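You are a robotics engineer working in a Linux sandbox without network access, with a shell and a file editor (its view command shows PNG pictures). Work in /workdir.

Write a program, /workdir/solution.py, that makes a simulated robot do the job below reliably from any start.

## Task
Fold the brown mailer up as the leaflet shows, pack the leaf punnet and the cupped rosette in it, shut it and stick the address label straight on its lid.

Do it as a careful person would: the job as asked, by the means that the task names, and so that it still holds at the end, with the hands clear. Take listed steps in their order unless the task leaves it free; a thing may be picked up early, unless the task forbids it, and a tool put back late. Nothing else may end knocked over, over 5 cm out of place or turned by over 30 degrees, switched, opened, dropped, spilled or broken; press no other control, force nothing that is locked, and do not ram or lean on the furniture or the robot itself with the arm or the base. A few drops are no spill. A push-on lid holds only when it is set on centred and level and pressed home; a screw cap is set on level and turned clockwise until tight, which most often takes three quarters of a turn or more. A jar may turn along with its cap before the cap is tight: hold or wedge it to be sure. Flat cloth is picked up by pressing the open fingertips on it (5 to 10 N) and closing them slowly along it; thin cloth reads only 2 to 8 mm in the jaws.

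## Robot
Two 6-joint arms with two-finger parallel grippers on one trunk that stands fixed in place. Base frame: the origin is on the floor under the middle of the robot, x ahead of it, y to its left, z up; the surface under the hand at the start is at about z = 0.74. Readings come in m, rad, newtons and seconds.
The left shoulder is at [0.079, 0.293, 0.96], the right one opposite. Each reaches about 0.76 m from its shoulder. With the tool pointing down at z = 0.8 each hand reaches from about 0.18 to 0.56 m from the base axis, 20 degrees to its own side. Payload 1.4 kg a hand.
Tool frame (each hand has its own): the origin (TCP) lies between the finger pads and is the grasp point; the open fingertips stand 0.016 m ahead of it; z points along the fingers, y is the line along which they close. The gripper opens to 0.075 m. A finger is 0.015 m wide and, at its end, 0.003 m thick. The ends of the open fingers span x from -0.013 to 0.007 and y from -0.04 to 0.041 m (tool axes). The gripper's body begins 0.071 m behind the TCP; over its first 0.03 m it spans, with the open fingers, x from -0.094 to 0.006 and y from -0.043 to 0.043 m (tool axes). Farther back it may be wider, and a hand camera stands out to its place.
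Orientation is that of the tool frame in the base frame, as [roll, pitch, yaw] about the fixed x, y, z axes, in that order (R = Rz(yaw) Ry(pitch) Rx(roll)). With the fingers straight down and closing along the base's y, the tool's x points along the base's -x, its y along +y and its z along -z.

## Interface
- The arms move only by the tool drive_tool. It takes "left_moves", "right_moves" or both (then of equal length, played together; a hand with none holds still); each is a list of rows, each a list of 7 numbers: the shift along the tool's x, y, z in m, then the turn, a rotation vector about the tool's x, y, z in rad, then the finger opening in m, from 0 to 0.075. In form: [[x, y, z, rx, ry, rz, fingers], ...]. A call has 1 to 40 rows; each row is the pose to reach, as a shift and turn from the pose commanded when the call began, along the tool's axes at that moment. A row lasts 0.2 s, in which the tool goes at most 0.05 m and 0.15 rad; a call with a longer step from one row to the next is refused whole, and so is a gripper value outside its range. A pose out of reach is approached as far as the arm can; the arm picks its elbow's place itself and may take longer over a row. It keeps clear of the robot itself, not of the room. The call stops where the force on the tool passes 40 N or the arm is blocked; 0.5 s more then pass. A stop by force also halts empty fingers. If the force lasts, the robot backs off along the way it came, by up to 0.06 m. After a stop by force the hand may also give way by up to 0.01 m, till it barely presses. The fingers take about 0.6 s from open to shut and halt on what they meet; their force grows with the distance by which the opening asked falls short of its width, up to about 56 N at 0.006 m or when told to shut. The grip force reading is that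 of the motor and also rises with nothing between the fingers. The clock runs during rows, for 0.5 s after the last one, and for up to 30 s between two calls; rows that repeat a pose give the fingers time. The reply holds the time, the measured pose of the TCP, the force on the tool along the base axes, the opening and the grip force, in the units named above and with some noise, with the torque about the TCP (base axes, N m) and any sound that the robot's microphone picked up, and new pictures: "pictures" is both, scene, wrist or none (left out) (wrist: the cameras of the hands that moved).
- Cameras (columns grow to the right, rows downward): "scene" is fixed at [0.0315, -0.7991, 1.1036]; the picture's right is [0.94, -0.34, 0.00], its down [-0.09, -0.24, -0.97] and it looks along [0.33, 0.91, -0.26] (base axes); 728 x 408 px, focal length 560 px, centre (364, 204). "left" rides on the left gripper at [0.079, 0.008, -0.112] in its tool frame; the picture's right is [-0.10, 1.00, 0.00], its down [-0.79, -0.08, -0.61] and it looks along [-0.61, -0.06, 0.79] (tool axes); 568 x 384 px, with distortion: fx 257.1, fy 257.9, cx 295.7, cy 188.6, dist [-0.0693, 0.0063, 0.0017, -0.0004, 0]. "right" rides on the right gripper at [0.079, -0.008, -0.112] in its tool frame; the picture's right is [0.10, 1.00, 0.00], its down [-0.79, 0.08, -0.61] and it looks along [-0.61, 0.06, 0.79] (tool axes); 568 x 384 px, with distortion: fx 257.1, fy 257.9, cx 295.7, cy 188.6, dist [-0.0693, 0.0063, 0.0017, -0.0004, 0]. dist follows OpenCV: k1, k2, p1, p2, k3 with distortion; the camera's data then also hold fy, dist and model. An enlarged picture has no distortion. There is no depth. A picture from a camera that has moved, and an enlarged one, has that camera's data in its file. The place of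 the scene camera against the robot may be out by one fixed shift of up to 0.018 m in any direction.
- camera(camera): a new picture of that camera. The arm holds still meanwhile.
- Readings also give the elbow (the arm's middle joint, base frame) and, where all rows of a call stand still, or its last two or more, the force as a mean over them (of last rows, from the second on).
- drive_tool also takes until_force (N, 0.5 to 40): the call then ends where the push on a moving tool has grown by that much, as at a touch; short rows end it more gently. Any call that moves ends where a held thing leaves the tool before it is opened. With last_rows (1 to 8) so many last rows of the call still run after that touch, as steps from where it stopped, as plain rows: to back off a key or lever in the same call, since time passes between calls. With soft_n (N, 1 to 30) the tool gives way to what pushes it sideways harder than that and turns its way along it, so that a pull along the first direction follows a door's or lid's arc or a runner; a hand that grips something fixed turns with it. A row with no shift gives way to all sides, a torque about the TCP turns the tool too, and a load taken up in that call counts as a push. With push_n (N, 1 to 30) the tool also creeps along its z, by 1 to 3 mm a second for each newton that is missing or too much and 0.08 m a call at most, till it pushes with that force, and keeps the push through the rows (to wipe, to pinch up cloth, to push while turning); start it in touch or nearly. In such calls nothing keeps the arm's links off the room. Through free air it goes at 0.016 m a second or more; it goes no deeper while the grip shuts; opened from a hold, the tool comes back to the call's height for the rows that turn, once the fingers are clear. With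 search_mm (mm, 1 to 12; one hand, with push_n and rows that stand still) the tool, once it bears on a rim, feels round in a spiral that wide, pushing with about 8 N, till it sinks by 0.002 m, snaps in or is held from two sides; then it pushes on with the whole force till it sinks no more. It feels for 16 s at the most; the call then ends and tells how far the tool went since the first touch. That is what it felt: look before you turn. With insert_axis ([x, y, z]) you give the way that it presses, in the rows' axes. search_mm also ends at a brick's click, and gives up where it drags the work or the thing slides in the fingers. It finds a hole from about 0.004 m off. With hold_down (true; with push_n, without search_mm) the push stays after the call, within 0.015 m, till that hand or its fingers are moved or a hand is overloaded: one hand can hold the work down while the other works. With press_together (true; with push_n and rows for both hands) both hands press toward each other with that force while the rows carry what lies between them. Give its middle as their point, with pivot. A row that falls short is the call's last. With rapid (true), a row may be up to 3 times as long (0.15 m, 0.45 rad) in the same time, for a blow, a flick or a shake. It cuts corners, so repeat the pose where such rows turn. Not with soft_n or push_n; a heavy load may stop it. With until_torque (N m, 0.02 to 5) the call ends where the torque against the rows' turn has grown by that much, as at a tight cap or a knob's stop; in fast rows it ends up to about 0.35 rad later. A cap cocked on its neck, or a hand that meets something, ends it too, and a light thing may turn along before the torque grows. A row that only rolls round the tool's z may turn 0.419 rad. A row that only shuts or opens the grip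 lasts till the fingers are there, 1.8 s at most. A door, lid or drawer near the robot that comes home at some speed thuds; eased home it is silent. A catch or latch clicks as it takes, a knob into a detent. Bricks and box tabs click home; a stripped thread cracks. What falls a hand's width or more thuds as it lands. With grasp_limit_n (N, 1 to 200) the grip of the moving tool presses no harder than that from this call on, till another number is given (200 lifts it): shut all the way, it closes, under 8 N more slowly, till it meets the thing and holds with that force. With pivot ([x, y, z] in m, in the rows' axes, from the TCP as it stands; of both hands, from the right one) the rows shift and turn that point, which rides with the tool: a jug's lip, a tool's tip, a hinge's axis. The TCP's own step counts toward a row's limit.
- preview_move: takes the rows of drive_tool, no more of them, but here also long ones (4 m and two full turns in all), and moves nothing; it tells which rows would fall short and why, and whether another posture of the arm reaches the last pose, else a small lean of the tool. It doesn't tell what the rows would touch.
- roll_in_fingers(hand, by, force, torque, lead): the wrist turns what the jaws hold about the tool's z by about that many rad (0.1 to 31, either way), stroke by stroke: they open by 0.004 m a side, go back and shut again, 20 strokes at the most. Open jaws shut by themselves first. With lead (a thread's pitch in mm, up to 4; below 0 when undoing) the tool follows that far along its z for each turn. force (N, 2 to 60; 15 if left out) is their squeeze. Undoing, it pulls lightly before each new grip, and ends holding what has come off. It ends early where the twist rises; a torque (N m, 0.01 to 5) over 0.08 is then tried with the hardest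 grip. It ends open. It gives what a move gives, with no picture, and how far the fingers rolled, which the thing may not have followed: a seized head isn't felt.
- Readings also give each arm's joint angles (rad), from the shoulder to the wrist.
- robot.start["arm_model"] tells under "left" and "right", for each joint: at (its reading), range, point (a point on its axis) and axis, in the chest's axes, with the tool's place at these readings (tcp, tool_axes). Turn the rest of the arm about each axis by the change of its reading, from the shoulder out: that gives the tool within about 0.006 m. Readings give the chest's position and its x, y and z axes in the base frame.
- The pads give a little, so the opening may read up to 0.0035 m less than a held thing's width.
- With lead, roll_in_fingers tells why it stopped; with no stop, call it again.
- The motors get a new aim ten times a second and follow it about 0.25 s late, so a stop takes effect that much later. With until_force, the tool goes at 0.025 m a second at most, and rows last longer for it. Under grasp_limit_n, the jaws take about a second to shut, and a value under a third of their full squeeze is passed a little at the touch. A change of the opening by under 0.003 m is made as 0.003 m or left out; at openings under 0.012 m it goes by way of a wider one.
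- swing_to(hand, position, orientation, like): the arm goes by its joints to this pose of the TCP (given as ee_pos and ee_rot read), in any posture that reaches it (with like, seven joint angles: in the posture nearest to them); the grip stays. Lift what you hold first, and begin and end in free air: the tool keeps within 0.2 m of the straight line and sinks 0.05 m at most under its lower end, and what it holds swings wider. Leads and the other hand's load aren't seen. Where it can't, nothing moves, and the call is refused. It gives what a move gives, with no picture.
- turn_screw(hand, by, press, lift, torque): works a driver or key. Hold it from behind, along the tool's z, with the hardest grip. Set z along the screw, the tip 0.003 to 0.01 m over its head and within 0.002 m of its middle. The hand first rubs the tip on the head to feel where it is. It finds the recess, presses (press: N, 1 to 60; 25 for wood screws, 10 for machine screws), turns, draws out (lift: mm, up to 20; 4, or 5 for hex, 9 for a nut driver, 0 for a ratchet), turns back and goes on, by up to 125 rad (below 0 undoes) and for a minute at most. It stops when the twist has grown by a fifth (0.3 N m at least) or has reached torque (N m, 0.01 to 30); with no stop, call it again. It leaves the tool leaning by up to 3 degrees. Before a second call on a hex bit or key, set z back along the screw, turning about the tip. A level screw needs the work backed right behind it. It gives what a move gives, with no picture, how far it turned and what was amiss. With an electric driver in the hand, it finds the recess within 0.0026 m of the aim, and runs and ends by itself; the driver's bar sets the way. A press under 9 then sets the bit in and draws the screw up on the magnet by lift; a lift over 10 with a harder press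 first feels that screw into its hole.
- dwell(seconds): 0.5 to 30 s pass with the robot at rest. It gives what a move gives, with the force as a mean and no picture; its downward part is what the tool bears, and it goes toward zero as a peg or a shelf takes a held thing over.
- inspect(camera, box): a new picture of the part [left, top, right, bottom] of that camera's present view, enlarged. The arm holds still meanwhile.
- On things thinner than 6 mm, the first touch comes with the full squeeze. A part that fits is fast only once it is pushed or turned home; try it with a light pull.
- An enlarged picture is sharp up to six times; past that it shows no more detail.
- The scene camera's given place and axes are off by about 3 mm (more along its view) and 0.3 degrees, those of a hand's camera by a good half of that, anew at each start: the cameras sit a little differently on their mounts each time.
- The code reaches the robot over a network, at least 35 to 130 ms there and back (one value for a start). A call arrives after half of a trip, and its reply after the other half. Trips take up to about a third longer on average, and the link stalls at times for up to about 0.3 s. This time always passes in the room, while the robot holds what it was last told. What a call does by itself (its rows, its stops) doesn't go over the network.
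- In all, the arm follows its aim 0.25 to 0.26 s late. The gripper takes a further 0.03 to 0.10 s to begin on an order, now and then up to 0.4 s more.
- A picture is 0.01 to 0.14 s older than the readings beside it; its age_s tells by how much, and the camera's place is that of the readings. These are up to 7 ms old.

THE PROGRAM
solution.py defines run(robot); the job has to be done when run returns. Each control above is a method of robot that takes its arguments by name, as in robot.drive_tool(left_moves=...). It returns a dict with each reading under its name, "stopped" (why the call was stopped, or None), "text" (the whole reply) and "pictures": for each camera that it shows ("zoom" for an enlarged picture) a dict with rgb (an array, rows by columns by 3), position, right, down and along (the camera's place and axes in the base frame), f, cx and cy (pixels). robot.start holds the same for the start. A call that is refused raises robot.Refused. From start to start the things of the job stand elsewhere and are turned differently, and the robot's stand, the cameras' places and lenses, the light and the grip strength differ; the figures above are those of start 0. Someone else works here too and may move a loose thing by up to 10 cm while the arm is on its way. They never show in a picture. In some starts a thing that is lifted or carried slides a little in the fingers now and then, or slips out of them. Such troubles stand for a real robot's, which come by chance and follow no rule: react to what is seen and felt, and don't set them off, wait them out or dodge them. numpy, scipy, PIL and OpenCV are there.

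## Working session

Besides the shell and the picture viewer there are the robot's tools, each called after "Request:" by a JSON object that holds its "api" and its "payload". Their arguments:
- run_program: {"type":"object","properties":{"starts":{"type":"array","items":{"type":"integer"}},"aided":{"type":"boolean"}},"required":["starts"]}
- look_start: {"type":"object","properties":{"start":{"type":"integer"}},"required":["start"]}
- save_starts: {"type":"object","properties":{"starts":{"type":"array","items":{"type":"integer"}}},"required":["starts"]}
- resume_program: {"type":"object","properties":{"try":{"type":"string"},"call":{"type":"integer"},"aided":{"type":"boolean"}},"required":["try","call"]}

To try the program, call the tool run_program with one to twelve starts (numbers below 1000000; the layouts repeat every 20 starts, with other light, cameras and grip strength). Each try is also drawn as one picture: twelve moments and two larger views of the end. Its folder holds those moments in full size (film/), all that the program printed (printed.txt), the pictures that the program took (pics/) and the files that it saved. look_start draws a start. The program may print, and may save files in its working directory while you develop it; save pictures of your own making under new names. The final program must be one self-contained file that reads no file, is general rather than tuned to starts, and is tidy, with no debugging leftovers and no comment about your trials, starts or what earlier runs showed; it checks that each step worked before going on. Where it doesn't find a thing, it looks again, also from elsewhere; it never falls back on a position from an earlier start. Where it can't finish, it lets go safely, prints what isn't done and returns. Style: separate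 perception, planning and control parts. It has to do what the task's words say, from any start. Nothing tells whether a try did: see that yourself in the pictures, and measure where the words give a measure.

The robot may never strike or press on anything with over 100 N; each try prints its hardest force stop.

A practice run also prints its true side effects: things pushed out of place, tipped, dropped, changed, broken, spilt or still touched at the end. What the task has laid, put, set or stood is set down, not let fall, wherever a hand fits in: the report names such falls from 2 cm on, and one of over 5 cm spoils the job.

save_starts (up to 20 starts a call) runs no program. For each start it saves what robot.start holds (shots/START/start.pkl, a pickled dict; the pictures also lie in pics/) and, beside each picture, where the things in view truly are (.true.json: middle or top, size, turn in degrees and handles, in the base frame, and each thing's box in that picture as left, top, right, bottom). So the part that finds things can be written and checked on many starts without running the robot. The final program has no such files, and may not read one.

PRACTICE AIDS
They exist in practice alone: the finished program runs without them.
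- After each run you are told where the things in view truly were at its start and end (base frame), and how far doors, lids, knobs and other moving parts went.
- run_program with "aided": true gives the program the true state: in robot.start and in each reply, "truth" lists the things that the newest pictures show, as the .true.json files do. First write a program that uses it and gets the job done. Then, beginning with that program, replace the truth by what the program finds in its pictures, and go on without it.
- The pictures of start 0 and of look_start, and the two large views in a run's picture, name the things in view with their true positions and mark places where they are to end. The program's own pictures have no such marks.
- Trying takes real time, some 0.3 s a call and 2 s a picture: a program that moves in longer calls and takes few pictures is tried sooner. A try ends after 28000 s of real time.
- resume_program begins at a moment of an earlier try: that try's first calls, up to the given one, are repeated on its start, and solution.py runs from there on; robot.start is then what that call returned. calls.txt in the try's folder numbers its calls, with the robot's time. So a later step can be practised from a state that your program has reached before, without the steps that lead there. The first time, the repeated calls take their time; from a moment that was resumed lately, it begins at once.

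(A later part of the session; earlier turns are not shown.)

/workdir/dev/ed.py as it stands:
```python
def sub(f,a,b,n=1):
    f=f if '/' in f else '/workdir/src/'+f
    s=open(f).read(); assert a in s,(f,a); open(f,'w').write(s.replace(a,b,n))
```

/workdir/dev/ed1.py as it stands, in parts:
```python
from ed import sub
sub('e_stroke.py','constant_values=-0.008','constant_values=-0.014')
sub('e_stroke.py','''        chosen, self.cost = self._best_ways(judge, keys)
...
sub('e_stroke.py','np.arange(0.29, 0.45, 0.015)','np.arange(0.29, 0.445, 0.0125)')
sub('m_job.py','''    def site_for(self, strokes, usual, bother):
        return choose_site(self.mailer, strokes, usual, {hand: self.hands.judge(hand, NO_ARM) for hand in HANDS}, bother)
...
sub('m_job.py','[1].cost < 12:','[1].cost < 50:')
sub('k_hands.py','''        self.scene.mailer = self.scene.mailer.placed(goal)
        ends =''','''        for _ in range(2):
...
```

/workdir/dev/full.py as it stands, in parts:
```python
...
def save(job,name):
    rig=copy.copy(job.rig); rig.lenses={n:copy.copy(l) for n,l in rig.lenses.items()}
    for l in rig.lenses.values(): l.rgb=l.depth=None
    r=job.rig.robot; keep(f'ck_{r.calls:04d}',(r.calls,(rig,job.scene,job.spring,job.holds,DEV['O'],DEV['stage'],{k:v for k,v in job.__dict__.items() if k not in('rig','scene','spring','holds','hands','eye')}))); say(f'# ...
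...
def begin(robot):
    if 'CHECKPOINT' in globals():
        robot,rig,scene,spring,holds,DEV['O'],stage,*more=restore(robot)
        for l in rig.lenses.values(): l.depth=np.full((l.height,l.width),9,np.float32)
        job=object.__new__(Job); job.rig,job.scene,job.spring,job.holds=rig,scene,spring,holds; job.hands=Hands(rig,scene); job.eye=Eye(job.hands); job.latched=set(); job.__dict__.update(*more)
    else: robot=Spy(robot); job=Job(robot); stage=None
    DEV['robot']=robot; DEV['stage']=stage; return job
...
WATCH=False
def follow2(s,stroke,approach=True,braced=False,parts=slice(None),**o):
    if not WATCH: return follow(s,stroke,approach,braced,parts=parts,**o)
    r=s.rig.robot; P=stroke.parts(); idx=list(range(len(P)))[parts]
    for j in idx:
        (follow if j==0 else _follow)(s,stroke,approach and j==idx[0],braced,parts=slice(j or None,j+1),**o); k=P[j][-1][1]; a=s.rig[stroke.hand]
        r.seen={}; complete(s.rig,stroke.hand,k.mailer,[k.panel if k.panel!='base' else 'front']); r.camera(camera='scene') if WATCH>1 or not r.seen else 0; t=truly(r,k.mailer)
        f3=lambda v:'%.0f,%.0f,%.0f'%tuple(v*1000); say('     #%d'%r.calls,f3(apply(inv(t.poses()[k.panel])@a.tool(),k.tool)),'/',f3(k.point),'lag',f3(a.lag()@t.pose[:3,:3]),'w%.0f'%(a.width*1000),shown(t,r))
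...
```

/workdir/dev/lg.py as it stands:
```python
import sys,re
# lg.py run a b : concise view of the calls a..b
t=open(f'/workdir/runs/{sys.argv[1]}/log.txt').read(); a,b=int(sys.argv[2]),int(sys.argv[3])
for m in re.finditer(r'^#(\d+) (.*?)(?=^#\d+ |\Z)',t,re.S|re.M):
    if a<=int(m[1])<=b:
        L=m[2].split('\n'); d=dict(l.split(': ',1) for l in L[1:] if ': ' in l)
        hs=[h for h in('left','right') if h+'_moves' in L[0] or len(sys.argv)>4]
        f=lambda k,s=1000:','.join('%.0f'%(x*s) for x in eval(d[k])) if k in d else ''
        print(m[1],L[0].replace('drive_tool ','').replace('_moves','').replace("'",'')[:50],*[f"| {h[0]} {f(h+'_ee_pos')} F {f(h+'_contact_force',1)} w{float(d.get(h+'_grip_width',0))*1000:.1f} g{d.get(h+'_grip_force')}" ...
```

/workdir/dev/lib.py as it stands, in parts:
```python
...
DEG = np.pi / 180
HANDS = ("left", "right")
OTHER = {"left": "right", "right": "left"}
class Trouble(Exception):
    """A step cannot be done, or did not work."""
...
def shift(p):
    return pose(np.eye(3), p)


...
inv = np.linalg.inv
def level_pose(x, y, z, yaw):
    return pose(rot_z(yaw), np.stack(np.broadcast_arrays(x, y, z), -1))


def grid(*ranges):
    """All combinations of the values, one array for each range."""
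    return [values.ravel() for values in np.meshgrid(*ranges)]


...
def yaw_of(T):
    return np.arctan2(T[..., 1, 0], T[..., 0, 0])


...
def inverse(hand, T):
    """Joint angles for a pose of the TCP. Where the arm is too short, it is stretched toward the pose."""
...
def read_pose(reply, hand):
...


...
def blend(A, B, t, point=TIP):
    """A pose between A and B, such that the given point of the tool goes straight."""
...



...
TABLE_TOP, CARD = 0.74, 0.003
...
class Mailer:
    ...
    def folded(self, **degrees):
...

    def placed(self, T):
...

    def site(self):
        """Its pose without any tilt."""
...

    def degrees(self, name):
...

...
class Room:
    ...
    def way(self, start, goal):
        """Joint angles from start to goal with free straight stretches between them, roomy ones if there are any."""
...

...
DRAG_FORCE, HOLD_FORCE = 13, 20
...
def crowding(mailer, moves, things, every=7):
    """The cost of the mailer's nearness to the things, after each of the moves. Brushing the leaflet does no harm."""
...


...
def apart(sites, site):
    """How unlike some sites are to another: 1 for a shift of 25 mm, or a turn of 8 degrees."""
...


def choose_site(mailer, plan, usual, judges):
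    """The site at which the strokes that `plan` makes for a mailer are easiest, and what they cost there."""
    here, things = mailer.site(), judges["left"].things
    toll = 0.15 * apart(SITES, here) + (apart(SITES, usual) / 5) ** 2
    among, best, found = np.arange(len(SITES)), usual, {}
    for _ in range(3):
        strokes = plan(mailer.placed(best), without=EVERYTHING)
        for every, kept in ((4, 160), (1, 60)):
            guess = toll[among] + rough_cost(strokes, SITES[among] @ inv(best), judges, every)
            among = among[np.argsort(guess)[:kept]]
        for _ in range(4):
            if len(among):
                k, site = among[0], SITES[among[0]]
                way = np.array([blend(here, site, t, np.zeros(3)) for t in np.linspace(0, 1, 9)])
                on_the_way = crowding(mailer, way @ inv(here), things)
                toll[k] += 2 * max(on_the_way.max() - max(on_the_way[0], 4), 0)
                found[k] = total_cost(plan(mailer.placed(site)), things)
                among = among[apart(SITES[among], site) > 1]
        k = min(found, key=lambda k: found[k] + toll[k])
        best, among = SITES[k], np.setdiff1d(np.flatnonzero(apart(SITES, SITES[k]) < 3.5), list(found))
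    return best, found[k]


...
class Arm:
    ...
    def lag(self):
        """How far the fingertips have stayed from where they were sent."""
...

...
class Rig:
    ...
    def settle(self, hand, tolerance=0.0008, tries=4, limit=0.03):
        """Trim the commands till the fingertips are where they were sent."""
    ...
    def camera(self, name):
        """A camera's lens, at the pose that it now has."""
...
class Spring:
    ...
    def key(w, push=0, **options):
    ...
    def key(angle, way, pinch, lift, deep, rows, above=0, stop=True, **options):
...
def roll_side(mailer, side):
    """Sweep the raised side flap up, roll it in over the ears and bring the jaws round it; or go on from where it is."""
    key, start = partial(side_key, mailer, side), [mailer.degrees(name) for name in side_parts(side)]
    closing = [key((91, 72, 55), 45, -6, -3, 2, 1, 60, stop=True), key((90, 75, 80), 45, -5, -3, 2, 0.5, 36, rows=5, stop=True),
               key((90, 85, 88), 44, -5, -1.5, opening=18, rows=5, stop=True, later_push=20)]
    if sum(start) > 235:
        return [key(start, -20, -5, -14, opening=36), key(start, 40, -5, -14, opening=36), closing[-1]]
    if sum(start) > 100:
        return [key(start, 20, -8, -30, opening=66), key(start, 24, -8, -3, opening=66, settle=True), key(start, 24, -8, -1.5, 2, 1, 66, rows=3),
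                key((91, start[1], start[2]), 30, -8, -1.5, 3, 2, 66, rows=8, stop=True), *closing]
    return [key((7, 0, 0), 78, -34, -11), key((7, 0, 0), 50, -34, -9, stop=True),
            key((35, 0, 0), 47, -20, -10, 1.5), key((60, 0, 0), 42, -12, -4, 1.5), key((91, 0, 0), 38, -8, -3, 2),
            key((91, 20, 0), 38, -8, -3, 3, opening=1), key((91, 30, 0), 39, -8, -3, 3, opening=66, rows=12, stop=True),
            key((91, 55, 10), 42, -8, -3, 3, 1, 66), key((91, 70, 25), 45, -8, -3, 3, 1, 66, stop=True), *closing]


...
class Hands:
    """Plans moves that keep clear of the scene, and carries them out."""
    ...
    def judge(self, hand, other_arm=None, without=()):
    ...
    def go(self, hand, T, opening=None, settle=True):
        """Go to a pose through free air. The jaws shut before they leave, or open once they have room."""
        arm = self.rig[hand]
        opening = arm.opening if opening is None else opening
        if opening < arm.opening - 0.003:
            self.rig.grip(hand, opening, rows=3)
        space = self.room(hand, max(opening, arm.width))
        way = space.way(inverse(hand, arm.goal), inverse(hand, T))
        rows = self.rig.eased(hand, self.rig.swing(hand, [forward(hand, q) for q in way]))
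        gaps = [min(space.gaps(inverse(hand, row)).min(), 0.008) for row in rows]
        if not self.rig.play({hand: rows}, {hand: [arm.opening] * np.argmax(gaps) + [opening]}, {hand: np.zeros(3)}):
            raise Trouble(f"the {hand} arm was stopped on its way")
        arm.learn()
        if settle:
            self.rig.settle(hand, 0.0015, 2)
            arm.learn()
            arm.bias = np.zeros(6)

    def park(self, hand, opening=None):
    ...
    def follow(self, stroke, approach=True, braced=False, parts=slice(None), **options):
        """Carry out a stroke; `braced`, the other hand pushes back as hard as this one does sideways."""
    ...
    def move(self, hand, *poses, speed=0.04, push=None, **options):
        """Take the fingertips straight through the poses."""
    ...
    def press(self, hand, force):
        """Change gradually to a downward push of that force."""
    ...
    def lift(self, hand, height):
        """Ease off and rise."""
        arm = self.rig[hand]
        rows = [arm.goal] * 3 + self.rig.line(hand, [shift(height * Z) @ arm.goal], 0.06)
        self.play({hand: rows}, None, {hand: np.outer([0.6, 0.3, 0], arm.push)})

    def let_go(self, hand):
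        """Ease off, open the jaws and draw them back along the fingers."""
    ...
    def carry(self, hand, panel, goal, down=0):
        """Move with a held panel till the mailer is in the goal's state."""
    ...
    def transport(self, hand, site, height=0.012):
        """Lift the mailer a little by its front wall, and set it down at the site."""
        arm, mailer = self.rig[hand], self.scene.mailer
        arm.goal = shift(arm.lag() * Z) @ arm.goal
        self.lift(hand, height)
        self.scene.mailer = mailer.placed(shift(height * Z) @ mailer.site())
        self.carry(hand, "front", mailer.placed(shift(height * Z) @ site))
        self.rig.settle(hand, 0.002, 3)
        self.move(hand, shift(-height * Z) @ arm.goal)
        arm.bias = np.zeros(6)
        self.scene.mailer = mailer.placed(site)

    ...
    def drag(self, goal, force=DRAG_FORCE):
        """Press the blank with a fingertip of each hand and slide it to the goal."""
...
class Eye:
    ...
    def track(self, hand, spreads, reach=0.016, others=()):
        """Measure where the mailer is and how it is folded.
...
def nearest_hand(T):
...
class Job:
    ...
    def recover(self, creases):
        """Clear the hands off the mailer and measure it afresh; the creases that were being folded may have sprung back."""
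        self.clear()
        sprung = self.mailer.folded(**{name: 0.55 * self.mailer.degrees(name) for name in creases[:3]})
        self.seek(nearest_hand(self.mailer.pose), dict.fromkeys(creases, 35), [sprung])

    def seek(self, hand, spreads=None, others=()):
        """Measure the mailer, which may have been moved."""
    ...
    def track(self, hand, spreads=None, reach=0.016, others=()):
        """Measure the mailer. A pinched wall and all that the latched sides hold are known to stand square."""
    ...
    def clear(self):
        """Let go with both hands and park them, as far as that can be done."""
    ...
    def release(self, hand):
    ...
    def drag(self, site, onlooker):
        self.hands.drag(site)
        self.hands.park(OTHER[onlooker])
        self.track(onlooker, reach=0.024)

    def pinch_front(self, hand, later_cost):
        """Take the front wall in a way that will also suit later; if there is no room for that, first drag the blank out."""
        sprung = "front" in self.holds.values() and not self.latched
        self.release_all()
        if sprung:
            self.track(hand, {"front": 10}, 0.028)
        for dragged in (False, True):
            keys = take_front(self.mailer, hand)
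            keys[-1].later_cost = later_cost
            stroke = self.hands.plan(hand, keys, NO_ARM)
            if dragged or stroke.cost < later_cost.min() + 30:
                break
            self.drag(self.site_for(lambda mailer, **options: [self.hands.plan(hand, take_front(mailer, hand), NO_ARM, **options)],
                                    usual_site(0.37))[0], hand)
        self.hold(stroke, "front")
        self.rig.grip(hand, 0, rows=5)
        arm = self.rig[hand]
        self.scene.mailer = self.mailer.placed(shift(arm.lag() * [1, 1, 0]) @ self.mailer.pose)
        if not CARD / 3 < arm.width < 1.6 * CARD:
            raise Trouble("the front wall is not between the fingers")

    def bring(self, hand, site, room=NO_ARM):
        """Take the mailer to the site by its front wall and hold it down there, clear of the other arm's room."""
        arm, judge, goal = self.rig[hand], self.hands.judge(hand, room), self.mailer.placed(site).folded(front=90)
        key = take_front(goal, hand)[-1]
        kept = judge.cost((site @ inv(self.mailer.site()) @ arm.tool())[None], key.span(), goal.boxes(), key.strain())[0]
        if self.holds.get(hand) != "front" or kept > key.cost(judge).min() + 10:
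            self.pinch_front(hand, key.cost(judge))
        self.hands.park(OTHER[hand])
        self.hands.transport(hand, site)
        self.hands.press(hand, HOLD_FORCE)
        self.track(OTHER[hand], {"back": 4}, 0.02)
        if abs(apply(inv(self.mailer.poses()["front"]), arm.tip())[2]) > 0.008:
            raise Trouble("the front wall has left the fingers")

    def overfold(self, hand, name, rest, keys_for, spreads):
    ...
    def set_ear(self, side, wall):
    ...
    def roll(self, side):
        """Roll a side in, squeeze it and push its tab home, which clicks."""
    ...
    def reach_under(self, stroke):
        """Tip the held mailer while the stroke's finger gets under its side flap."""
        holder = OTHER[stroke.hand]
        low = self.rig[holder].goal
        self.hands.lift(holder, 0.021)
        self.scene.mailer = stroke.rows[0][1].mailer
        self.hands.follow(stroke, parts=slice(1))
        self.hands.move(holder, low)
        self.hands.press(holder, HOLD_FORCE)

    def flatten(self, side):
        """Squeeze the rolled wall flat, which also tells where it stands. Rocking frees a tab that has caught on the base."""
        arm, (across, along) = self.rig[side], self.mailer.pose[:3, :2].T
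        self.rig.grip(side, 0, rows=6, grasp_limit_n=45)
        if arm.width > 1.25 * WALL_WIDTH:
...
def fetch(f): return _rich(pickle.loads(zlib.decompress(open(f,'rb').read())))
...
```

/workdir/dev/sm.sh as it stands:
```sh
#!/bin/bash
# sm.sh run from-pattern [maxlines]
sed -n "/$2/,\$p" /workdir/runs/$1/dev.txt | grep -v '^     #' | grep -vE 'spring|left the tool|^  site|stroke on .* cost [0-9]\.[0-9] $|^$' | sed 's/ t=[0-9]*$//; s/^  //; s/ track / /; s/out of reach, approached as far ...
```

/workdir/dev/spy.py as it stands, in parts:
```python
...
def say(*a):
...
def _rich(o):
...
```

```bash
cd /workdir/dev; cat build.py spy.py; cat r2.py | head -30; cat /tmp/dry_all.txt; pgrep -af fake.py | head -3
```

```text
import sys,glob,base64
src=''.join(open(f).read() for f in sorted(glob.glob('/workdir/src/*.py')))+open('/workdir/dev/spy.py').read()
open('/workdir/dev/lib.py','w').write(src)
for a in sys.argv[1:]:
    src+=('\nCHECKPOINT=%r\n'%base64.b64encode(open(a,'rb').read()) if a.endswith('.pkz') else open(a).read())
if sys.argv[1:]: open('/workdir/solution.py','w').write(src); compile(src,'s','exec')

import pickle,base64,zlib
np.set_printoptions(precision=2,suppress=True,linewidth=170)
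def say(*a):
    with open('dev.txt','a') as o: print(*a,file=o)
class Spy:
    def __init__(s,robot,calls=0): s._r=robot; s.calls=calls; s.start=robot.start; s.Refused=robot.Refused; s.truth={}; s.seen={}
    def __getattr__(s,n):
        f=getattr(s._r,n)
        def g(**k):
            r=f(**k); s.calls+=1
            with open('log.txt','a') as o: o.write(f"#{s.calls} {n} { {a:(len(b) if isinstance(b,list) else b) for a,b in k.items()} }\n"+'\n'.join(l for l in r['text'].split('\n') if 'truth' not in l)[:1500]+'\n')
            if r.get('truth') and r.get('pictures'): s.truth={t['name'].replace('brown mailer ',''):t for t in r['truth']}; s.seen.update(s.truth)
            if r.get('stopped') or 'short' in r['text']: say('  !!',s.calls,r.get('stopped'),[l[:200] for l in r['text'].split('\n') if 'short' in l])
            for l in r['text'].split('\n'):
                if 'sound' in l or 'click' in l or 'thud' in l or 'heard' in l: say('  ~~',s.calls,l[:150])
            return r
        return g
def _plain(o):
    if isinstance(o,Spy): return None
    if type(o).__module__==Spy.__module__: return ('@',type(o).__name__,{k:_plain(v) for k,v in o.__dict__.items() if k!='reply'})
    if isinstance(o,dict): return {k:_plain(v) for k,v in o.items()}
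    if isinstance(o,(list,tuple)): return type(o)(_plain(v) for v in o)
    return o
def _rich(o):
    if isinstance(o,tuple) and len(o)==3 and isinstance(o[0],str) and o[0]=='@':
        x=object.__new__(globals()[o[1]]); x.__dict__.update({k:_rich(v) for k,v in o[2].items()}); return x
    if isinstance(o,dict): return {k:_rich(v) for k,v in o.items()}
    if isinstance(o,(list,tuple)): return type(o)(_rich(v) for v in o)
    return o
def keep(name,o): open(name+'.pkz','wb').write(zlib.compress(pickle.dumps(_plain(o)),1))
def fetch(f): return _rich(pickle.loads(zlib.decompress(open(f,'rb').read())))
def checkpoint(robot,name,*o): keep('ck_'+name,(robot.calls,o)); print('checkpoint',name,'call',robot.calls)
def restore(robot):
    calls,o=_rich(pickle.loads(zlib.decompress(base64.b64decode(CHECKPOINT))))
    robot=Spy(robot,calls); rig=o[0]; rig.robot=robot; rig.reply=robot.start
    for a in rig.arms.values():
        for k,v in dict(push=np.zeros(3),habits=np.zeros(13),habit_slopes=np.zeros((6,13)),lessons=[]).items(): a.__dict__.setdefault(k,v)
    return (robot,)+tuple(o)

SHORT={'front wall':'F','back wall':'B','lid':'L','tuck flap':'T'}
LONG={'front wall':'front','back wall':'back','lid':'lid','tuck flap':'tuck'}
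CENTRE={'base':(0,0),'front':(0,-80.2),'back':(0,80.7),'lid':(0,159),'tuck':(0,234.4)}
for _s in('left','right'):
    for _n,_k,_l,_c in(('outer wall','o','outer',(115,0)),('wall top','t','top',(149.7,0)),('inner wall','i','inner',(184,0)),('front ear','fe','front ear',(101.5,-79)),('back ear','be','back ear',(101.5,79)),('lid wing','w','wing',(95.2,159))):
        SHORT[_s+' '+_n]=_s[0]+_k; LONG[_s+' '+_n]=_s+' '+_l; CENTRE[_s+' '+_l]=(_c[0]*SIDE[_s],_c[1])
def true_mailer(T,M):
    M=M.folded(**{LONG[n]:t['now'] for n,t in T.items() if n in LONG}); seen={LONG[n]:t for n,t in T.items() if n in LONG}
    if 'brown mailer' in T: seen['base']=T['brown mailer']
    hidden=[n for n in PANELS if n not in seen and n!='base' and any(c in seen for c in family(n))]; P0=flat=pose(rot_z(yaw_of(M.pose)),[*M.pose[:2,3],.7415])
    def make(x): return Mailer(P0@twist(x[:6]),M.angles|{n:M.angles[n]+a for n,a in zip(hidden,x[6:])})
    def res(x):
        Q=make(x).poses(); r=[x*[.01,.01,.05,.003,.003,.001,*[.001]*len(hidden)]]
        for n,t in seen.items():
            r.append(apply(Q[n],np.r_[CENTRE[n],0]*MM)-t['centre'])
            if 'axis' in t: a=Q[n][:3,:3]@PANELS[n].axis; r.append(0.1*(a*np.sign(a@t['axis'])-t['axis']))
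        return np.concatenate(r)
    return make(least_squares(res,np.zeros(6+len(hidden))).x)
def show(M,brief=True):
    k={v:SHORT[n] for n,v in LONG.items()}; w=M.pose[:3,2]@rot_z(yaw_of(M.pose))
    return ' '.join(f"{k[n]}={a/DEG:.0f}" for n,a in M.angles.items() if abs(a)>2.5*DEG and not(brief and abs(a/DEG-90)<7 and k[n][1:] in('o','t','i','fe','be') and M.angles[n.split()[0]+' inner']>1.3))+' (%.0f %.0f %.0f %.1f)'%(*M.pose[:2,3]*1000,M.pose[2,3]*1000-741.5,yaw_of(M.pose)/DEG)+(' tilt u%.0f v%.0f'%tuple(w[:2]/DEG) if np.hypot(*w[:2])>1.5*DEG else '')
USE_TRUTH=False
_mv=Hands.move
def mv(s,hand,*a,**k):
    _mv(s,hand,*a,**k)
    if WATCH:
        r=s.rig.robot; r.seen={}; complete(s.rig,hand,s.scene.mailer,['tuck']); t=truly(r,s.scene.mailer); say('     mv #%d'%r.calls,hand,apply(inv(t.pose),s.rig[hand].tip())*1000,shown(t,r))
Hands.move=mv
def run(robot):
    global WATCH
    job=begin(robot); WATCH=1
    try: job.tuck_flap()
    except Trouble: return
    WATCH=0; go_on(job)
16910 xargs -P2 -I{} sh -c OMP_NUM_THREADS=1 OPENBLAS_NUM_THREADS=1 python3 fake.py {} > /tmp/fake{}.txt 2>&1
17090 sh -c OMP_NUM_THREADS=1 OPENBLAS_NUM_THREADS=1 python3 fake.py 12 > /tmp/fake12.txt 2>&1
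```

```bash
cd /workdir/dev; for s in 6 13 1 2; do echo "=== $s"; ./sm.sh 109_start$s 'roll ' 200 140 | grep -vE "set_ear|ear cost|stroke on base" | head -42; done
```

```text
=== 6
#263 roll left
flat w8.6 moved 2.7 calls 1
flat w8.8 moved 0.1 calls 1
!! 287 None ["left hand  (row 3: the arm would meet the robot's body; short by 0.025 m and 0.07 rad)"]
TROUBLE a move was stopped: None
#305 r5 s=0.41 F=80 B=86 L=5 lt=80 li=99 rbe=-15 (372 -88 -0 -89.3) | 0.6 1.9 -0.6 -0.4° F-30 
#305 roll left
#305 bring right (378 -60 -85)
#320 l2 s=0.54 F=90 B=85 L=5 lt?74 li?101 lbe?97 rbe=-15 (379 -56 0 -84.8) | 0.9 0.2 -0.2 -0.0° 
~~ 323 heard: click
flat w8.8 moved -1.5 calls 1
#344 l5 s=0.55 F=90 B=89 L=5 rbe=-15 (379 -57 0 -84.9) | -0.2 1.0 -1.0 -0.1°  
#344 bring left (353 -40 -85)
#360 r2 s=0.50 F=90 B=89 L=5 rbe?-14 (351 -40 0 -84.8) | 0.1 0.3 -0.1 -0.2°   
#372 r3 s=0.47 F=91 B=91 L=5 rbe=-3 (350 -40 0 -84.9) | -1.0 0.4 -0.1 -0.1°   
#386 r3 s=0.49 F=91 B=91 L=5 rbe?-3 (349 -40 0 -85.3) | -1.2 0.4 -0.1 0.0°   
#396 r2 s=0.47 F=91 B=90 L=5 rbe=92 (349 -41 0 -85.3) | -0.6 0.5 0.0 -0.1°   
#408 r2 s=0.49 F=91 B=90 L=5 rfe?96 rbe?92 (349 -41 0 -85.4) | -0.2 0.6 -0.1 -0.2°   
#408 roll right
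#408 bring left (415 40 -75)
#426 r2 s=0.51 F=90 B=90 L=5 rfe=96 rbe?92 (412 42 0 -74.9) | 0.9 -0.4 -0.2 -0.0°   
flat w5.5 moved 0.0 calls 2
TROUBLE the wall is not flat between the jaws
#460 l5 s=0.47 F=90 B=89 L=5 ro=49 ri=25 rfe=88 rbe?92 (417 54 -0 -72.4) | -0.2 0.8 0.1 0.1° 
#460 roll right
#460 bring left (415 40 -75)
#473 r2 s=0.44 F=90 B=89 L=5 T?3 ro?47 rt?4 ri=25 rfe?95 rbe?92 (407 43 0 -75.5) | -0.3 0.1 0.1 0.0°  
flat w2.4 moved 0.0 calls 2
TROUBLE the wall is not flat between the jaws
#510 l5 s=0.47 F=89 B=89 L=6 ro?48 rt?4 ri=22 rfe=88 rbe?92 (416 53 0 -73.3) | -0.5 0.6 0.4 -0.0° T+3  
#510 roll right
#510 bring left (415 40 -75)
#523 r2 s=0.47 F=90 B=89 L=6 ro?48 ri?24 rfe=88 rbe?92 (408 44 0 -75.5) | 1.2 -0.8 0.2 -0.2° T+3  
flat w58.5 moved 0.0 calls 2
TROUBLE the wall is not flat between the jaws
#556 l5 s=0.50 F=90 B=90 L=6 ro=57 ri=74 rfe=96 rbe?93 (410 49 -0 -73.2) | -0.2 0.5 -0.0 -0.2° T+3  
#556 roll right
#556 bring left (403 20 -80)
#572 r3 s=0.42 F=90 B=90 L=6 T?4 ro?51 ri=69 rfe?95 rbe?93 (399 24 0 -79.6) | 2.4 -0.5 0.1 -0.1°   
flat w59.8 moved 0.0 calls 2
TROUBLE the wall is not flat between the jaws
#605 l5 s=0.51 F=88 B=90 L=5 ro?47 rt?3 ri=64 rfe=95 rbe?93 (402 31 -0 -79.7) | 0.0 0.2 -0.2 -0.2° T+3  
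=== 13
#220 roll right
flat w2.0 moved 0.0 calls 1
TROUBLE the wall is not flat between the jaws
#251 l5 s=0.52 F=49 B=84 lbe=-13 rfe=91 rbe=94 (402 82 0 -101.9) | 0.1 0.2 -0.4 -0.1°  
#251 roll right
#251 bring left (378 -0 -100)
TROUBLE the front wall is not between the fingers
#269 l5 s=0.53 F=50 B=83 lbe=-13 rfe=91 rbe=94 (396 79 0 -101.7) | -0.0 -0.0 -0.8 0.0°  
#269 roll right
#269 bring left (378 -0 -100)
TROUBLE the front wall is not between the fingers
#288 l5 s=0.52 F=50 B=82 lbe=-13 ri?-4 rfe=91 rbe=94 (391 75 0 -101.8) | -0.0 0.2 -0.8 0.0°  
#288 roll right
#288 bring left (365 20 -100)
#302 r2 s=0.51 F=90 B=80 lbe=-13 rt?4 ri?-4 rfe=91 rbe?95 (360 22 0 -100.1) | -0.4 0.4 -0.4 -0.2°   
flat w2.0 moved 0.0 calls 1
TROUBLE the wall is not flat between the jaws
#334 l5 s=0.53 F=50 B=80 lbe=-13 ri?3 rfe=90 rbe=94 (380 19 0 -105.4) | 0.5 -0.1 -0.9 -0.1°   
TROUBLE the right wall did not work
#334 end real 1922
=== 1
#239 roll right
!! 255 FORCE at 40 N 
flat w11.5 moved 0.0 calls 2
TROUBLE a move was stopped: FORCE at 40 N 
#272 r5 s=0.44 F=79 B=85 L=4 lbe?-14 rt=70 ri=107 (406 -74 -0 -95.8) | 0.4 1.0 0.3 0.5° F-27 B+3 
#272 roll right
#272 bring left (403 -60 -95)
#288 r2 s=0.55 F=90 B=85 L=4 lbe=-13 rt?70 ri=106 (405 -63 0 -94.3) | 1.0 -0.1 -0.2 -0.1° 
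flat w0.0 moved 0.0 calls 1
TROUBLE the wall is not flat between the jaws
#308 r4 s=0.57 F=50 B=85 L=4 lbe?-13 ro=48 rt=51 ri=63 rfe=96 rbe=88 (430 -62 0 -97.2) | -0.5 0.3 -0.8 -0.2°  
#308 roll right
#308 bring left (415 -40 -100)
#323 r2 s=0.60 F=90 B=83 L=4 lbe=-13 ro?48 rt?49 ri?65 rfe=96 rbe?93 (407 -37 0 -99.9) | 0.6 -0.1 -0.4 -0.2°   
!! 332 FORCE at 43 N 
flat w21.7 moved 0.0 calls 2
TROUBLE a move was stopped: FORCE at 43 N 
#349 r5 s=0.53 F=50 B=85 L=-3 lbe?-13 ro=52 rt=13 ri=74 rfe=96 rbe=96 (428 -42 -0 -104.6) | -0.0 0.3 -0.5 -0.1° T-9 rw-3 L+5 
#349 roll right
#349 bring left (428 -40 -105)
#362 r2 s=0.52 F=89 B=82 L=-3 lbe=-13 ro?52 rt?15 ri?71 rfe=96 rbe?94 (424 -38 0 -105.1) | 0.7 0.1 -0.6 -0.1° L+5 T-9 
flat w2.2 moved 0.0 calls 1
TROUBLE the wall is not flat between the jaws
#391 r5 s=0.52 F=49 B=82 L=-3 lbe?-12 ro=28 rt=12 ri=76 (440 -42 -0 -110.4) | 0.4 0.1 -0.6 -0.2° T-9 rw-3 L+3 
TROUBLE the right wall did not work
#391 end real 1968
=== 2
#229 roll left
#230 left stroke on left inner cost 10.7 
#235 left stroke on left inner cost 10.7 
flat w8.6 moved 2.6 calls 1
!! 244 None ["left hand  (row 2: the arm would meet the robot's body; short by 0.013 m and 0.035 rad)"]
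TROUBLE a move was stopped: None
#262 l5 s=0.47 F=79 B=82 lt=70 li=107 rbe?-9 (376 13 -0 -90.5) | 0.2 0.2 0.1 -0.2° lfe+75 
#262 roll left
#262 bring right (390 -0 -80)
#280 l4 s=0.45 F=90 B=82 lo?51 lt?47 li=64 lfe=87 lbe?93 rbe=-9 (391 4 0 -80.0) | 0.0 1.6 -0.3 -0.0° li-18 
!! 290 FORCE at 42 N 
flat w10.9 moved 0.0 calls 2
TROUBLE a move was stopped: FORCE at 42 N 
#308 l5 s=0.46 F=50 B=83 lo=51 lt=14 li=71 lfe=89 lbe=93 rbe?-9 (416 7 0 -76.0) | 0.2 -0.1 -0.4 0.1°   
#308 roll left
#308 bring right (403 -0 -80)
TROUBLE the front wall is not between the fingers
!! 317 None ['right hand  (row 26: joint 4 at its end (1 is at the shoulder); short by 0.007 m and 0.035 rad)']
#328 l5 s=0.45 F=46 B=82 lo=50 lt=14 li=71 lfe=89 lbe=93 rbe?-9 (410 12 -0 -76.2) | -0.4 -0.3 0.4 -0.2°  
#328 roll left
#328 bring right (403 -0 -80)
TROUBLE the front wall is not between the fingers
#344 l5 s=0.45 F=49 B=81 lo=50 lt=14 li=71 lfe=89 lbe=93 rbe?-9 (406 16 0 -76.2) | 0.1 -0.1 0.6 -0.1°   
TROUBLE the left wall did not work
#344 end real 2025
```

```bash
cd /workdir/dev; cat /tmp/dry_all.txt; python3 lg.py 109_start13 219 236 b; ./sm.sh 109_start13 'set_ear right front' 6; echo; grep -n "roll " ../runs/109_start12/dev.txt; python3 lg.py 109_start12 222 240 b | cut -c1-150
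```

```text
== 2: done sticking the label on #326 end real 146 t=1040
== 4: done sticking the label on #344 end real 151 t=1084
== 5: done sticking the label on #340 end real 148 t=1069
== 6: done sticking the label on #348 end real 150 t=1097
== 7: done sticking the label on #352 end real 152 t=1141
== 11: done sticking the label on #351 end real 154 t=1103
== 12: done sticking the label on #335 end real 131 t=1047
== 14: done sticking the label on #349 end real 136 t=1097
219 {right: 33} | l 345,142,793 F -2,3,28 w2.3 g58.7 | r 283,61,964 F -1,-2,-2 w38.6 g0.0
220 inspect {camera: right, box: 4} | l  F  w0.0 gNone | r  F  w0.0 gNone
221 {left: 5} | l 351,141,811 F -0,0,-0 w2.3 g58.8 | r 283,61,964 F -1,-3,-2 w38.6 g0.0
222 {right: 3} | l 351,142,811 F 1,0,-1 w2.3 g59.3 | r 283,61,964 F 0,-2,-1 w0.0 g45.3
223 {right: 26} | l 352,142,812 F 1,1,-1 w2.3 g58.9 | r 338,-144,775 F -2,-0,2 w0.0 g45.3
224 {right: 2} | l 352,142,812 F -1,-1,-0 w2.3 g59.3 | r 338,-144,773 F 1,-2,2 w0.0 g45.1
225 {right: 5} | l 352,146,810 F 1,1,-1 w2.3 g58.6 | r 349,-122,770 F -2,-2,2 w0.0 g45.8
226 {left: 6} | l 350,140,800 F -2,2,14 w2.3 g58.9 | r 343,-119,769 F -2,0,2 w0.0 g45.0
227 {left: 5} | l 346,142,793 F -2,3,28 w2.3 g59.5 | r 343,-118,769 F -1,0,2 w0.0 g45.0
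228 {right: 40} | l 346,142,793 F -2,4,28 w2.3 g59.0 | r 376,26,872 F 2,4,1 w61.2 g0.0
229 {right: 1} | l 346,142,793 F -2,2,28 w2.3 g58.7 | r 376,24,871 F 2,3,-0 w65.9 g0.1
230 {right: 6} | l 346,142,793 F -2,3,29 w2.3 g59.1 | r 361,36,817 F 0,-0,2 w65.9 g0.1
231 {right: 3} | l 346,142,793 F -2,4,29 w2.3 g59.4 | r 368,22,793 F -0,-0,1 w59.3 g0.1
232 {right: 5} | l 346,142,793 F -2,2,29 w2.3 g59.4 | r 368,14,781 F -0,-0,2 w36.3 g0.1
233 {right: 5} | l 346,142,793 F -2,2,28 w2.3 g58.9 | r 371,26,785 F -2,-4,-0 w17.5 g0.0
234 {right: 6, grasp_limit_n: 45} | l 346,142,793 F -2,3,29 w2.3 g59.4 | r 371,25,785 F -2,-5,1 w2.0 g58.2
235 {right: 5} | l 346,142,793 F -2,2,27 w2.3 g58.9 | r 371,25,785 F -2,-6,1 w2.0 g59.1
236 {right: 4, grasp_limit_n: 200} | l 346,142,793 F -2,3,28 w2.3 g59.0 | r 371,25,785 F -2,-2,1 w26.9 g0.0
#208 set_ear right front
#220 r4 s=0.51 F=90 B=87 lbe=-13 rfe=96 rbe=95 (383 83 0 -93.9) | -1.2 1.0 -0.0 -0.2°   
#220 roll right
flat w2.0 moved 0.0 calls 1
TROUBLE the wall is not flat between the jaws
#251 l5 s=0.52 F=49 B=84 lbe=-13 rfe=91 rbe=94 (402 82 0 -101.9) | 0.1 0.2 -0.4 -0.1°  

46:#201 roll left t=636
54:#242 roll left t=760
81:#330 roll right t=1068
222 {left: 3, grasp_limit_n: 9} | l 354,-8,782 F -1,0,-1 w12.5 g0.0 | r 315,-137,792 F -2,-3,27 w2.7 g56.1
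223 {left: 8} | l 354,-8,782 F 1,1,-0 w8.7 g31.6 | r 315,-137,792 F -3,-3,28 w2.7 g56.0
224 {left: 9} | l 350,-7,777 F -2,2,24 w8.7 g30.8 | r 315,-137,792 F -3,-3,27 w2.7 g55.6 left hand out of reach, approached as far as the arm can: row
225 swing_to {hand: left, position: 3, orientation: 3} | l 354,-7,781 F -2,2,5 w8.7 g31.0 | r 315,-137,792 F -3,-4,30 w2.7 g56.2
226 {left: 5} | l 354,-8,781 F 0,1,3 w8.7 g30.8 | r 315,-137,792 F -3,-4,30 w2.7 g55.9
227 {left: 4, grasp_limit_n: 200} | l 354,-8,781 F 0,0,1 w26.8 g0.1 | r 315,-137,792 F -3,-2,29 w2.7 g55.7
228 {left: 10} | l 313,-7,843 F -0,1,-2 w26.8 g0.0 | r 315,-137,792 F -3,-3,27 w2.7 g56.0
229 {right: 5} | l 313,-7,844 F 1,-1,-2 w26.8 g0.0 | r 319,-134,799 F -3,-4,15 w2.7 g56.1
230 {right: 4, grasp_limit_n: 200} | l 313,-7,844 F 0,0,-1 w26.8 g0.0 | r 320,-135,801 F 1,0,0 w26.6 g0.0
231 {right: 10} | l 313,-8,845 F 1,-0,-1 w26.8 g0.1 | r 315,-188,843 F 0,1,-2 w26.6 g0.1
232 {left: 23} | l 317,375,1035 F 0,-0,-2 w26.8 g0.1 | r 316,-188,844 F 1,0,-1 w26.6 g0.0
233 {right: 17} | l 318,376,1036 F 1,-1,-2 w26.8 g0.0 | r 321,-371,1034 F -3,1,-2 w26.6 g0.0
234 {right: 17} | l 318,376,1036 F 0,0,-1 w26.8 g0.0 | r 307,-104,974 F 2,1,1 w26.6 g0.0
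235 inspect {camera: right, box: 4} | l  F  w0.0 gNone | r  F  w0.0 gNone
236 inspect {camera: scene, box: 4} | l  F  w0.0 gNone | r  F  w0.0 gNone
237 {right: 14} | l 318,376,1038 F 0,-0,-0 w26.8 g0.0 | r 340,-203,940 F -1,-0,1 w26.6 g0.1
238 inspect {camera: right, box: 4} | l  F  w0.0 gNone | r  F  w0.0 gNone
239 {right: 15} | l 318,376,1039 F 0,0,-0 w26.8 g0.1 | r 263,-58,961 F -1,-3,-2 w26.6 g0.1
240 inspect {camera: right, box: 4} | l  F  w0.0 gNone | r  F  w0.0 gNone
```

```bash
cd /workdir; cp -r src src_old17; cd dev; grep -n "^def grid" -A6 ../src/a_geom.py; grep -n "^def level_pose" -A6 ../src/a_geom.py; grep -n "^def borders" -B2 -A14 ../src/*.py | cut -d- -f3- | head -50
python3 - <<'E'
from ed import sub
sub('e_stroke.py','''def choose_site(''','''def way_to(mailer, site, things):
    """The sites by which the mailer gets to the given one, round a corner if need be, and the cost of that way."""
    here = mailer.site()
    start, end = (np.array([*T[:3, 3], yaw_of(T)]) for T in (here, site))
    xs, ys, _, yaws = np.linspace(start, end, 3).T
    corners = np.column_stack(grid(xs, [*ys, ys.min() - 0.04, ys.max() + 0.04], end[2], yaws))
    stages = np.concatenate([np.linspace(start, corners, 7), np.linspace(corners, end, 7)[1:]])
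    crowded = crowding(mailer, level_pose(*stages.reshape(-1, 4).T) @ inv(here), things, 3).reshape(len(stages), -1)
    corners = level_pose(*corners.T)
    longer = apart(corners, here) + apart(corners, site) - apart(site[None], here)
    cost = 2 * np.maximum(crowded.max(0) - max(crowded[0, 0], crowded[-1, 0], 2), 0) + 0.5 * longer
    best = cost.argmin()
    return [corners[best], site][int(longer[best] < 0.01):], cost[best]


def choose_site(''')
sub('e_stroke.py','''                way = np.array([blend(here, site, t, np.zeros(3)) for t in np.linspace(0, 1, 9)])
                on_the_way = crowding(mailer, way @ inv(here), things)
                toll[k] += 2 * max(on_the_way.max() - max(on_the_way[0], 4), 0)
''','''                toll[k] += way_to(mailer, site, things)[1]
''')
sub('k_hands.py','''        """Lift the mailer a little by its front wall, and set it down at the site."""
        arm, mailer = self.rig[hand], self.scene.mailer
        arm.goal = shift(arm.lag() * Z) @ arm.goal
        self.lift(hand, height)
        self.scene.mailer = mailer.placed(shift(height * Z) @ mailer.site())
        self.carry(hand, "front", mailer.placed(shift(height * Z) @ site))
        self.rig.settle(hand, 0.002, 3)
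''','''        """Lift the mailer a little by its front wall, and set it down at the site, or where it is held up."""
        arm, mailer = self.rig[hand], self.scene.mailer
        self.lift(hand, height)
        self.scene.mailer = mailer.placed(shift(height * Z) @ mailer.site())
        for stop in way_to(mailer, site, self.judge(hand).things)[0]:
            self.carry(hand, "front", mailer.placed(shift(height * Z) @ stop))
            if np.linalg.norm(arm.lag()[:2]) > 0.02:
                back = shift(arm.lag() * [1, 1, 0])
                site, arm.goal = back @ stop, back @ arm.goal
                break
        self.rig.settle(hand, 0.002, 3)
''')
sub('k_hands.py','''        """Ease off and rise."""
        arm = self.rig[hand]
        rows''','''        """Ease off and rise from where the fingers are."""
        arm = self.rig[hand]
        arm.goal = shift(arm.lag() * Z) @ arm.goal
        rows''')
sub('m_job.py','''        self.hands.drag(site)
        self.hands.park(OTHER[onlooker])
        self.track(onlooker, reach=0.024)
''','''        for stop in way_to(self.mailer, site, self.hands.judge(onlooker).things)[0]:
            self.hands.drag(stop)
            self.hands.park(OTHER[onlooker])
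            self.track(onlooker, reach=0.024)
''')
sub('m_job.py','''        holder = OTHER[stroke.hand]
        low = self.rig[holder].goal
        self.hands.lift(holder, 0.021)
        self.scene.mailer = stroke.rows[0][1].mailer
        self.hands.follow(stroke, parts=slice(1))
        self.hands.move(holder, low)
        self.hands.press(holder, HOLD_FORCE)
''','''        holder = OTHER[stroke.hand]
        low = self.rig[holder].goal
        try:
            self.hands.lift(holder, 0.026)
            self.rig.settle(holder, 0.003, 2)
            self.scene.mailer = stroke.rows[0][1].mailer
            self.hands.follow(stroke, parts=slice(1))
        finally:
            self.rig[holder].bias = np.zeros(6)
            self.hands.move(holder, low)
            self.hands.press(holder, HOLD_FORCE)
''')
sub('g_folds.py','''[key((7, 0, 0), 78, -34, -11), key((7, 0, 0), 50, -34, -9, stop=True),''','''[key((8, 0, 0), 78, -34, -11), key((8, 0, 0), 50, -34, -9, stop=True),''')
sub('m_job.py','''        """Clear the hands off the mailer and measure it afresh; the creases that were being folded may have sprung back."""
        self.clear()
        sprung = self.mailer.folded(**{name: 0.55 * self.mailer.degrees(name) for name in creases[:3]})
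        self.seek(nearest_hand(self.mailer.pose), dict.fromkeys(creases, 35), [sprung])
''','''        """Let go, but for a good hold of the front wall, and measure afresh; creases that were being folded may have sprung back."""
        def sprung():
            return [self.mailer.folded(**{name: share * self.mailer.degrees(name) for name in creases[:3]}) for share in (0.55, 0)]

        for hand in HANDS:
            if self.pinches(OTHER[hand]):
                with contextlib.suppress(Trouble):
                    self.hands.let_go(hand)
                    self.hands.press(OTHER[hand], HOLD_FORCE)
                    return self.track(hand, dict.fromkeys(creases, 25), 0.024, sprung())
        self.clear()
        self.seek(nearest_hand(self.mailer.pose), dict.fromkeys(creases, 25), sprung())
''')
sub('m_job.py','''    def pinch_front(self, hand, later_cost):''','''    def pinches(self, hand):
        return self.holds.get(hand) == "front" and CARD / 3 < self.rig[hand].width < 1.6 * CARD

    def pinch_front(self, hand, later_cost):''')
sub('m_job.py','''        arm = self.rig[hand]
        self.scene.mailer = self.mailer.placed(shift(arm.lag() * [1, 1, 0]) @ self.mailer.pose)
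        if not CARD / 3 < arm.width < 1.6 * CARD:
''','''        self.scene.mailer = self.mailer.placed(shift(self.rig[hand].lag() * [1, 1, 0]) @ self.mailer.pose)
        if not self.pinches(hand):
''')
sub('m_job.py','''> 0.008:
            raise Trouble("the front wall has left the fingers")''','''> 0.008:
            self.release(hand)
            raise Trouble("the front wall has left the fingers")''')
E
python3 build.py; cat > q15.py <<'E'
from lib import *
import time
rig,scene,*_=fetch('../runs/109_start11/ck_0204.pkz')[1]
H=Hands(rig,scene); M=scene.mailer; site=level_pose(.415,.12,.7415,-70*DEG)
t=time.time(); w,c=way_to(M,site,H.judge('left').things); print(time.time()-t,c,[(T[:2,3],yaw_of(T)/DEG) for T in w])
here=M.site(); way=np.array([blend(here,site,t,np.zeros(3)) for t in np.linspace(0,1,9)])
for e in(7,3,1): print(crowding(M,way@inv(here),H.judge('left').things,e))
w,c=way_to(M,level_pose(.33,.1,.7415,-95*DEG),H.judge('left').things); print(c,[(T[:2,3],yaw_of(T)/DEG) for T in w])
E
python3 q15.py
```

```text
81:def grid(*ranges):
82-    """All combinations of the values, one array for each range."""
83-    return [values.ravel() for values in np.meshgrid(*ranges)]
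84-
85-
86-def apply(T, points):
87-    points = np.asarray(points, float)
77:def level_pose(x, y, z, yaw):
78-    return pose(rot_z(yaw), np.stack(np.broadcast_arrays(x, y, z), -1))
79-
80-
81-def grid(*ranges):
82-    """All combinations of the values, one array for each range."""
83-    return [values.ravel() for values in np.meshgrid(*ranges)]


../src/d_track.py:26:def borders_of(names):
    return np.isin(np.array(list(PANELS))[BORDER_PANEL], list(names))


../src/d_track.py:30:def borders(mailer):
    """The border points in the base frame, and for each a point 1 mm farther along the border."""
    poses = np.array(list(mailer.poses().values())[1:])[BORDER_PANEL]
    return np.array([(poses[:, :3, :3] @ p[..., None])[..., 0] + poses[:, :3, 3]
                     for p in (BORDER_POINT, BORDER_POINT + BORDER_WAY * MM)])


class EdgeMap:
    """The edges of a picture, each as a vector at twice its angle, whose length is near 1 where it is clear."""

    def __init__(self, picture, middle, things):
        self.picture, self.things, self.offset = picture, things, np.zeros(2)
        self.scale = picture.focal[0] / np.linalg.norm(picture.pose[:3, 3] - middle) * MM
        self.width = max(0.9, 0.4 * self.scale)
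        image = tint(picture.rgb, self.width) * np.float32([1, 0.6, 0.6])
0.04103565216064453 0.8238586041420763 [(array([0.33, 0.12]), np.float64(-84.9971619257514)), (array([0.41, 0.12]), np.float64(-70.0))]
[ 0.    1.42 49.09 53.25 49.7  52.32  4.12  0.    0.  ]
[ 0.    2.87 53.07 53.22 53.3  49.37  4.48  0.    0.  ]
[ 0.    2.87 53.19 53.27 53.35 53.35  4.48  0.    0.  ]
0.0 [(array([0.33, 0.1 ]), np.float64(-95.0))]
```

```bash
cd /workdir/dev; python3 - <<'E'
s=open('build.py').read()
s=s.replace("""'\\nCHECKPOINT=%r\\n'%base64""","""'\\nCHECKPOINT=globals().get("CHECKPOINT",[])+[%r]\\n'%base64""")
open('build.py','w').write(s)
s=open('spy.py').read()
s=s.replace("calls,o=_rich(pickle.loads(zlib.decompress(base64.b64decode(CHECKPOINT))))","calls,o=min((_rich(pickle.loads(zlib.decompress(base64.b64decode(c)))) for c in CHECKPOINT),key=lambda c:sum(np.abs(c[1][0][h].joints-inverse(h,read_pose(robot.start,h))).sum() for h in HANDS))")
open('spy.py','w').write(s)
s=open('full.py').read()
s=s.replace("r.camera(camera='scene') if WATCH>1 or not r.seen else 0;","r.camera(camera=stroke.hand) if WATCH>2 else 0; r.camera(camera='scene') if WATCH>1 or not r.seen else 0;")
open('full.py','w').write(s)
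E
cat > r2.py <<'E'
USE_TRUTH=False
def stopping(f,idx):
    def g(*a):
        keys=f(*a)
        for k in keys[idx]: k.stop=True
        return keys
    return g
def run(robot):
    global WATCH,fold_ear,roll_side
    job=begin(robot); WATCH=3
    fold_ear=stopping(fold_ear,slice(1,6)); roll_side=stopping(roll_side,slice(1,None))
    try:
        if job.latched: job.roll('right')
        else: job.set_ear('right','front')
    except Trouble as e: say('TROUBLE',e)
    save(job,'end')
E
python3 build.py full.py r2.py ../runs/109_start7/ck_0214.pkz ../runs/109_start6/ck_0408.pkz
```

```text
(no output)
```

Request:
{"api": "resume_program", "payload": {"try": "109_start7", "call": 214, "aided": true}}

```text
start 7: the program ran to its end; ended at 680 s after 41 calls; force stops 0; side effects: post box front is still touched; picture: runs/110_start7/film.png
truly, at the start (base frame, m): brown mailer middle [0.248, -0.111, 0.741], turned -85.0 degrees; leaf punnet middle [0.472, 0.195, 0.76], turned 174.0 degrees; brown mailer inside top [0.252, -0.111, 0.743], turned -85.0 degrees; cupped rosette middle [0.461, 0.095, 0.763], turned 174.0 degrees; address label middle [0.309, -0.474, 0.815], turned -103.0 degrees; brown mailer right back ear middle [0.336, -0.205, 0.741], turned to 0.0 degrees (shut 90.0, open 0.0); brown mailer right outer wall middle [0.258, -0.226, 0.741], turned to -0.0 degrees (shut 90.0, open 0.0); brown mailer right wall top middle [0.262, -0.261, 0.741], turned to -0.0 degrees (shut 90.0, open 0.0); brown mailer right lid wing middle [0.415, -0.191, 0.741], turned to 0.0 degrees (shut 90.0, open 0.0); brown mailer right inner wall middle [0.265, -0.295, 0.741], turned to -0.0 degrees (shut 90.0, open 0.0); brown mailer back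 wall middle [0.328, -0.104, 0.741], turned to -0.0 degrees (shut 90.0, open 0.0); brown mailer lid middle [0.407, -0.097, 0.741], turned to -0.0 degrees (shut 90.0, open 0.0); brown mailer right front ear middle [0.178, -0.22, 0.741], turned to -0.0 degrees (shut 90.0, open 0.0); brown mailer front wall middle [0.168, -0.119, 0.741], turned to 0.0 degrees (shut 90.0, open 0.0); brown mailer tuck flap middle [0.481, -0.09, 0.741], turned to -0.0 degrees (shut 90.0, open 0.0); brown mailer left back ear middle [0.317, -0.003, 0.741], turned to 0.0 degrees (shut 90.0, open 0.0)
truly, at the end (base frame, m): brown mailer middle [0.345, -0.072, 0.742], turned -77.0 degrees; leaf punnet middle [0.472, 0.195, 0.76], turned 174.0 degrees; brown mailer inside top [0.349, -0.071, 0.743], turned -77.0 degrees; cupped rosette middle [0.461, 0.095, 0.763], turned 174.0 degrees; address label middle [0.309, -0.474, 0.815], turned -103.0 degrees; brown mailer front wall middle [0.297, -0.083, 0.773], turned to 88.6 degrees (shut 90.0, open 0.0); brown mailer right lid wing middle [0.422, -0.152, 0.851], turned to -0.9 degrees (shut 90.0, open 0.0); brown mailer left outer wall middle [0.32, 0.04, 0.742], turned to 0.1 degrees (shut 90.0, open 0.0); brown mailer left back ear middle [0.377, 0.039, 0.771], turned to -6.7 degrees (shut 90.0, open 0.0); brown mailer back wall middle [0.397, -0.06, 0.773], turned to 83.8 degrees (shut 90.0, open 0.0); brown mailer left wall top middle [0.313, 0.074, 0.742], turned to -0.1 degrees (shut 90.0, open 0.0); brown mailer right back ear middle [0.393, -0.142, 0.774], turned to 94.0 degrees (shut 90.0, open 0.0); brown mailer lid middle [0.401, -0.059, 0.852], turned to 4.6 degrees (shut 90.0, open 0.0); brown mailer tuck flap middle [0.403,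 -0.059, 0.927], turned to 0.7 degrees (shut 90.0, open 0.0); brown mailer left lid wing middle [0.38, 0.033, 0.851], turned to 0.0 degrees (shut 90.0, open 0.0); brown mailer right front ear middle [0.32, -0.181, 0.771], turned to 1.8 degrees (shut 90.0, open 0.0)
truly, parts that move: brown mailer right back ear turns from 90 (shut) to 0 (open) degrees: 0 at the start, -18.6 to 160.8 on the way, 94 at the end; brown mailer right outer wall turns from 90 (shut) to 0 (open) degrees: -0 at the start, -0 to 5 on the way, 0.7 at the end; brown mailer right wall top turns from 90 (shut) to 0 (open) degrees: -0 at the start, -0.4 to -0 on the way, -0.3 at the end; brown mailer right lid wing turns from 90 (shut) to 0 (open) degrees: 0 at the start, -0.9 to 14.1 on the way, -0.9 at the end; brown mailer right inner wall turns from 90 (shut) to 0 (open) degrees: -0 at the start, -0 to 0.4 on the way, 0.3 at the end; brown mailer back wall turns from 90 (shut) to 0 (open) degrees: -0 at the start, -0 to 144.6 on the way, 83.8 at the end; brown mailer lid turns from 90 (shut) to 0 (open) degrees: -0 at the start, -0 to 17.1 on the way, 4.6 at the end; brown mailer right front ear turns from 90 (shut) to 0 (open) degrees: -0 at the start, -10.7 to 18.5 on the way, 1.8 at the end
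```

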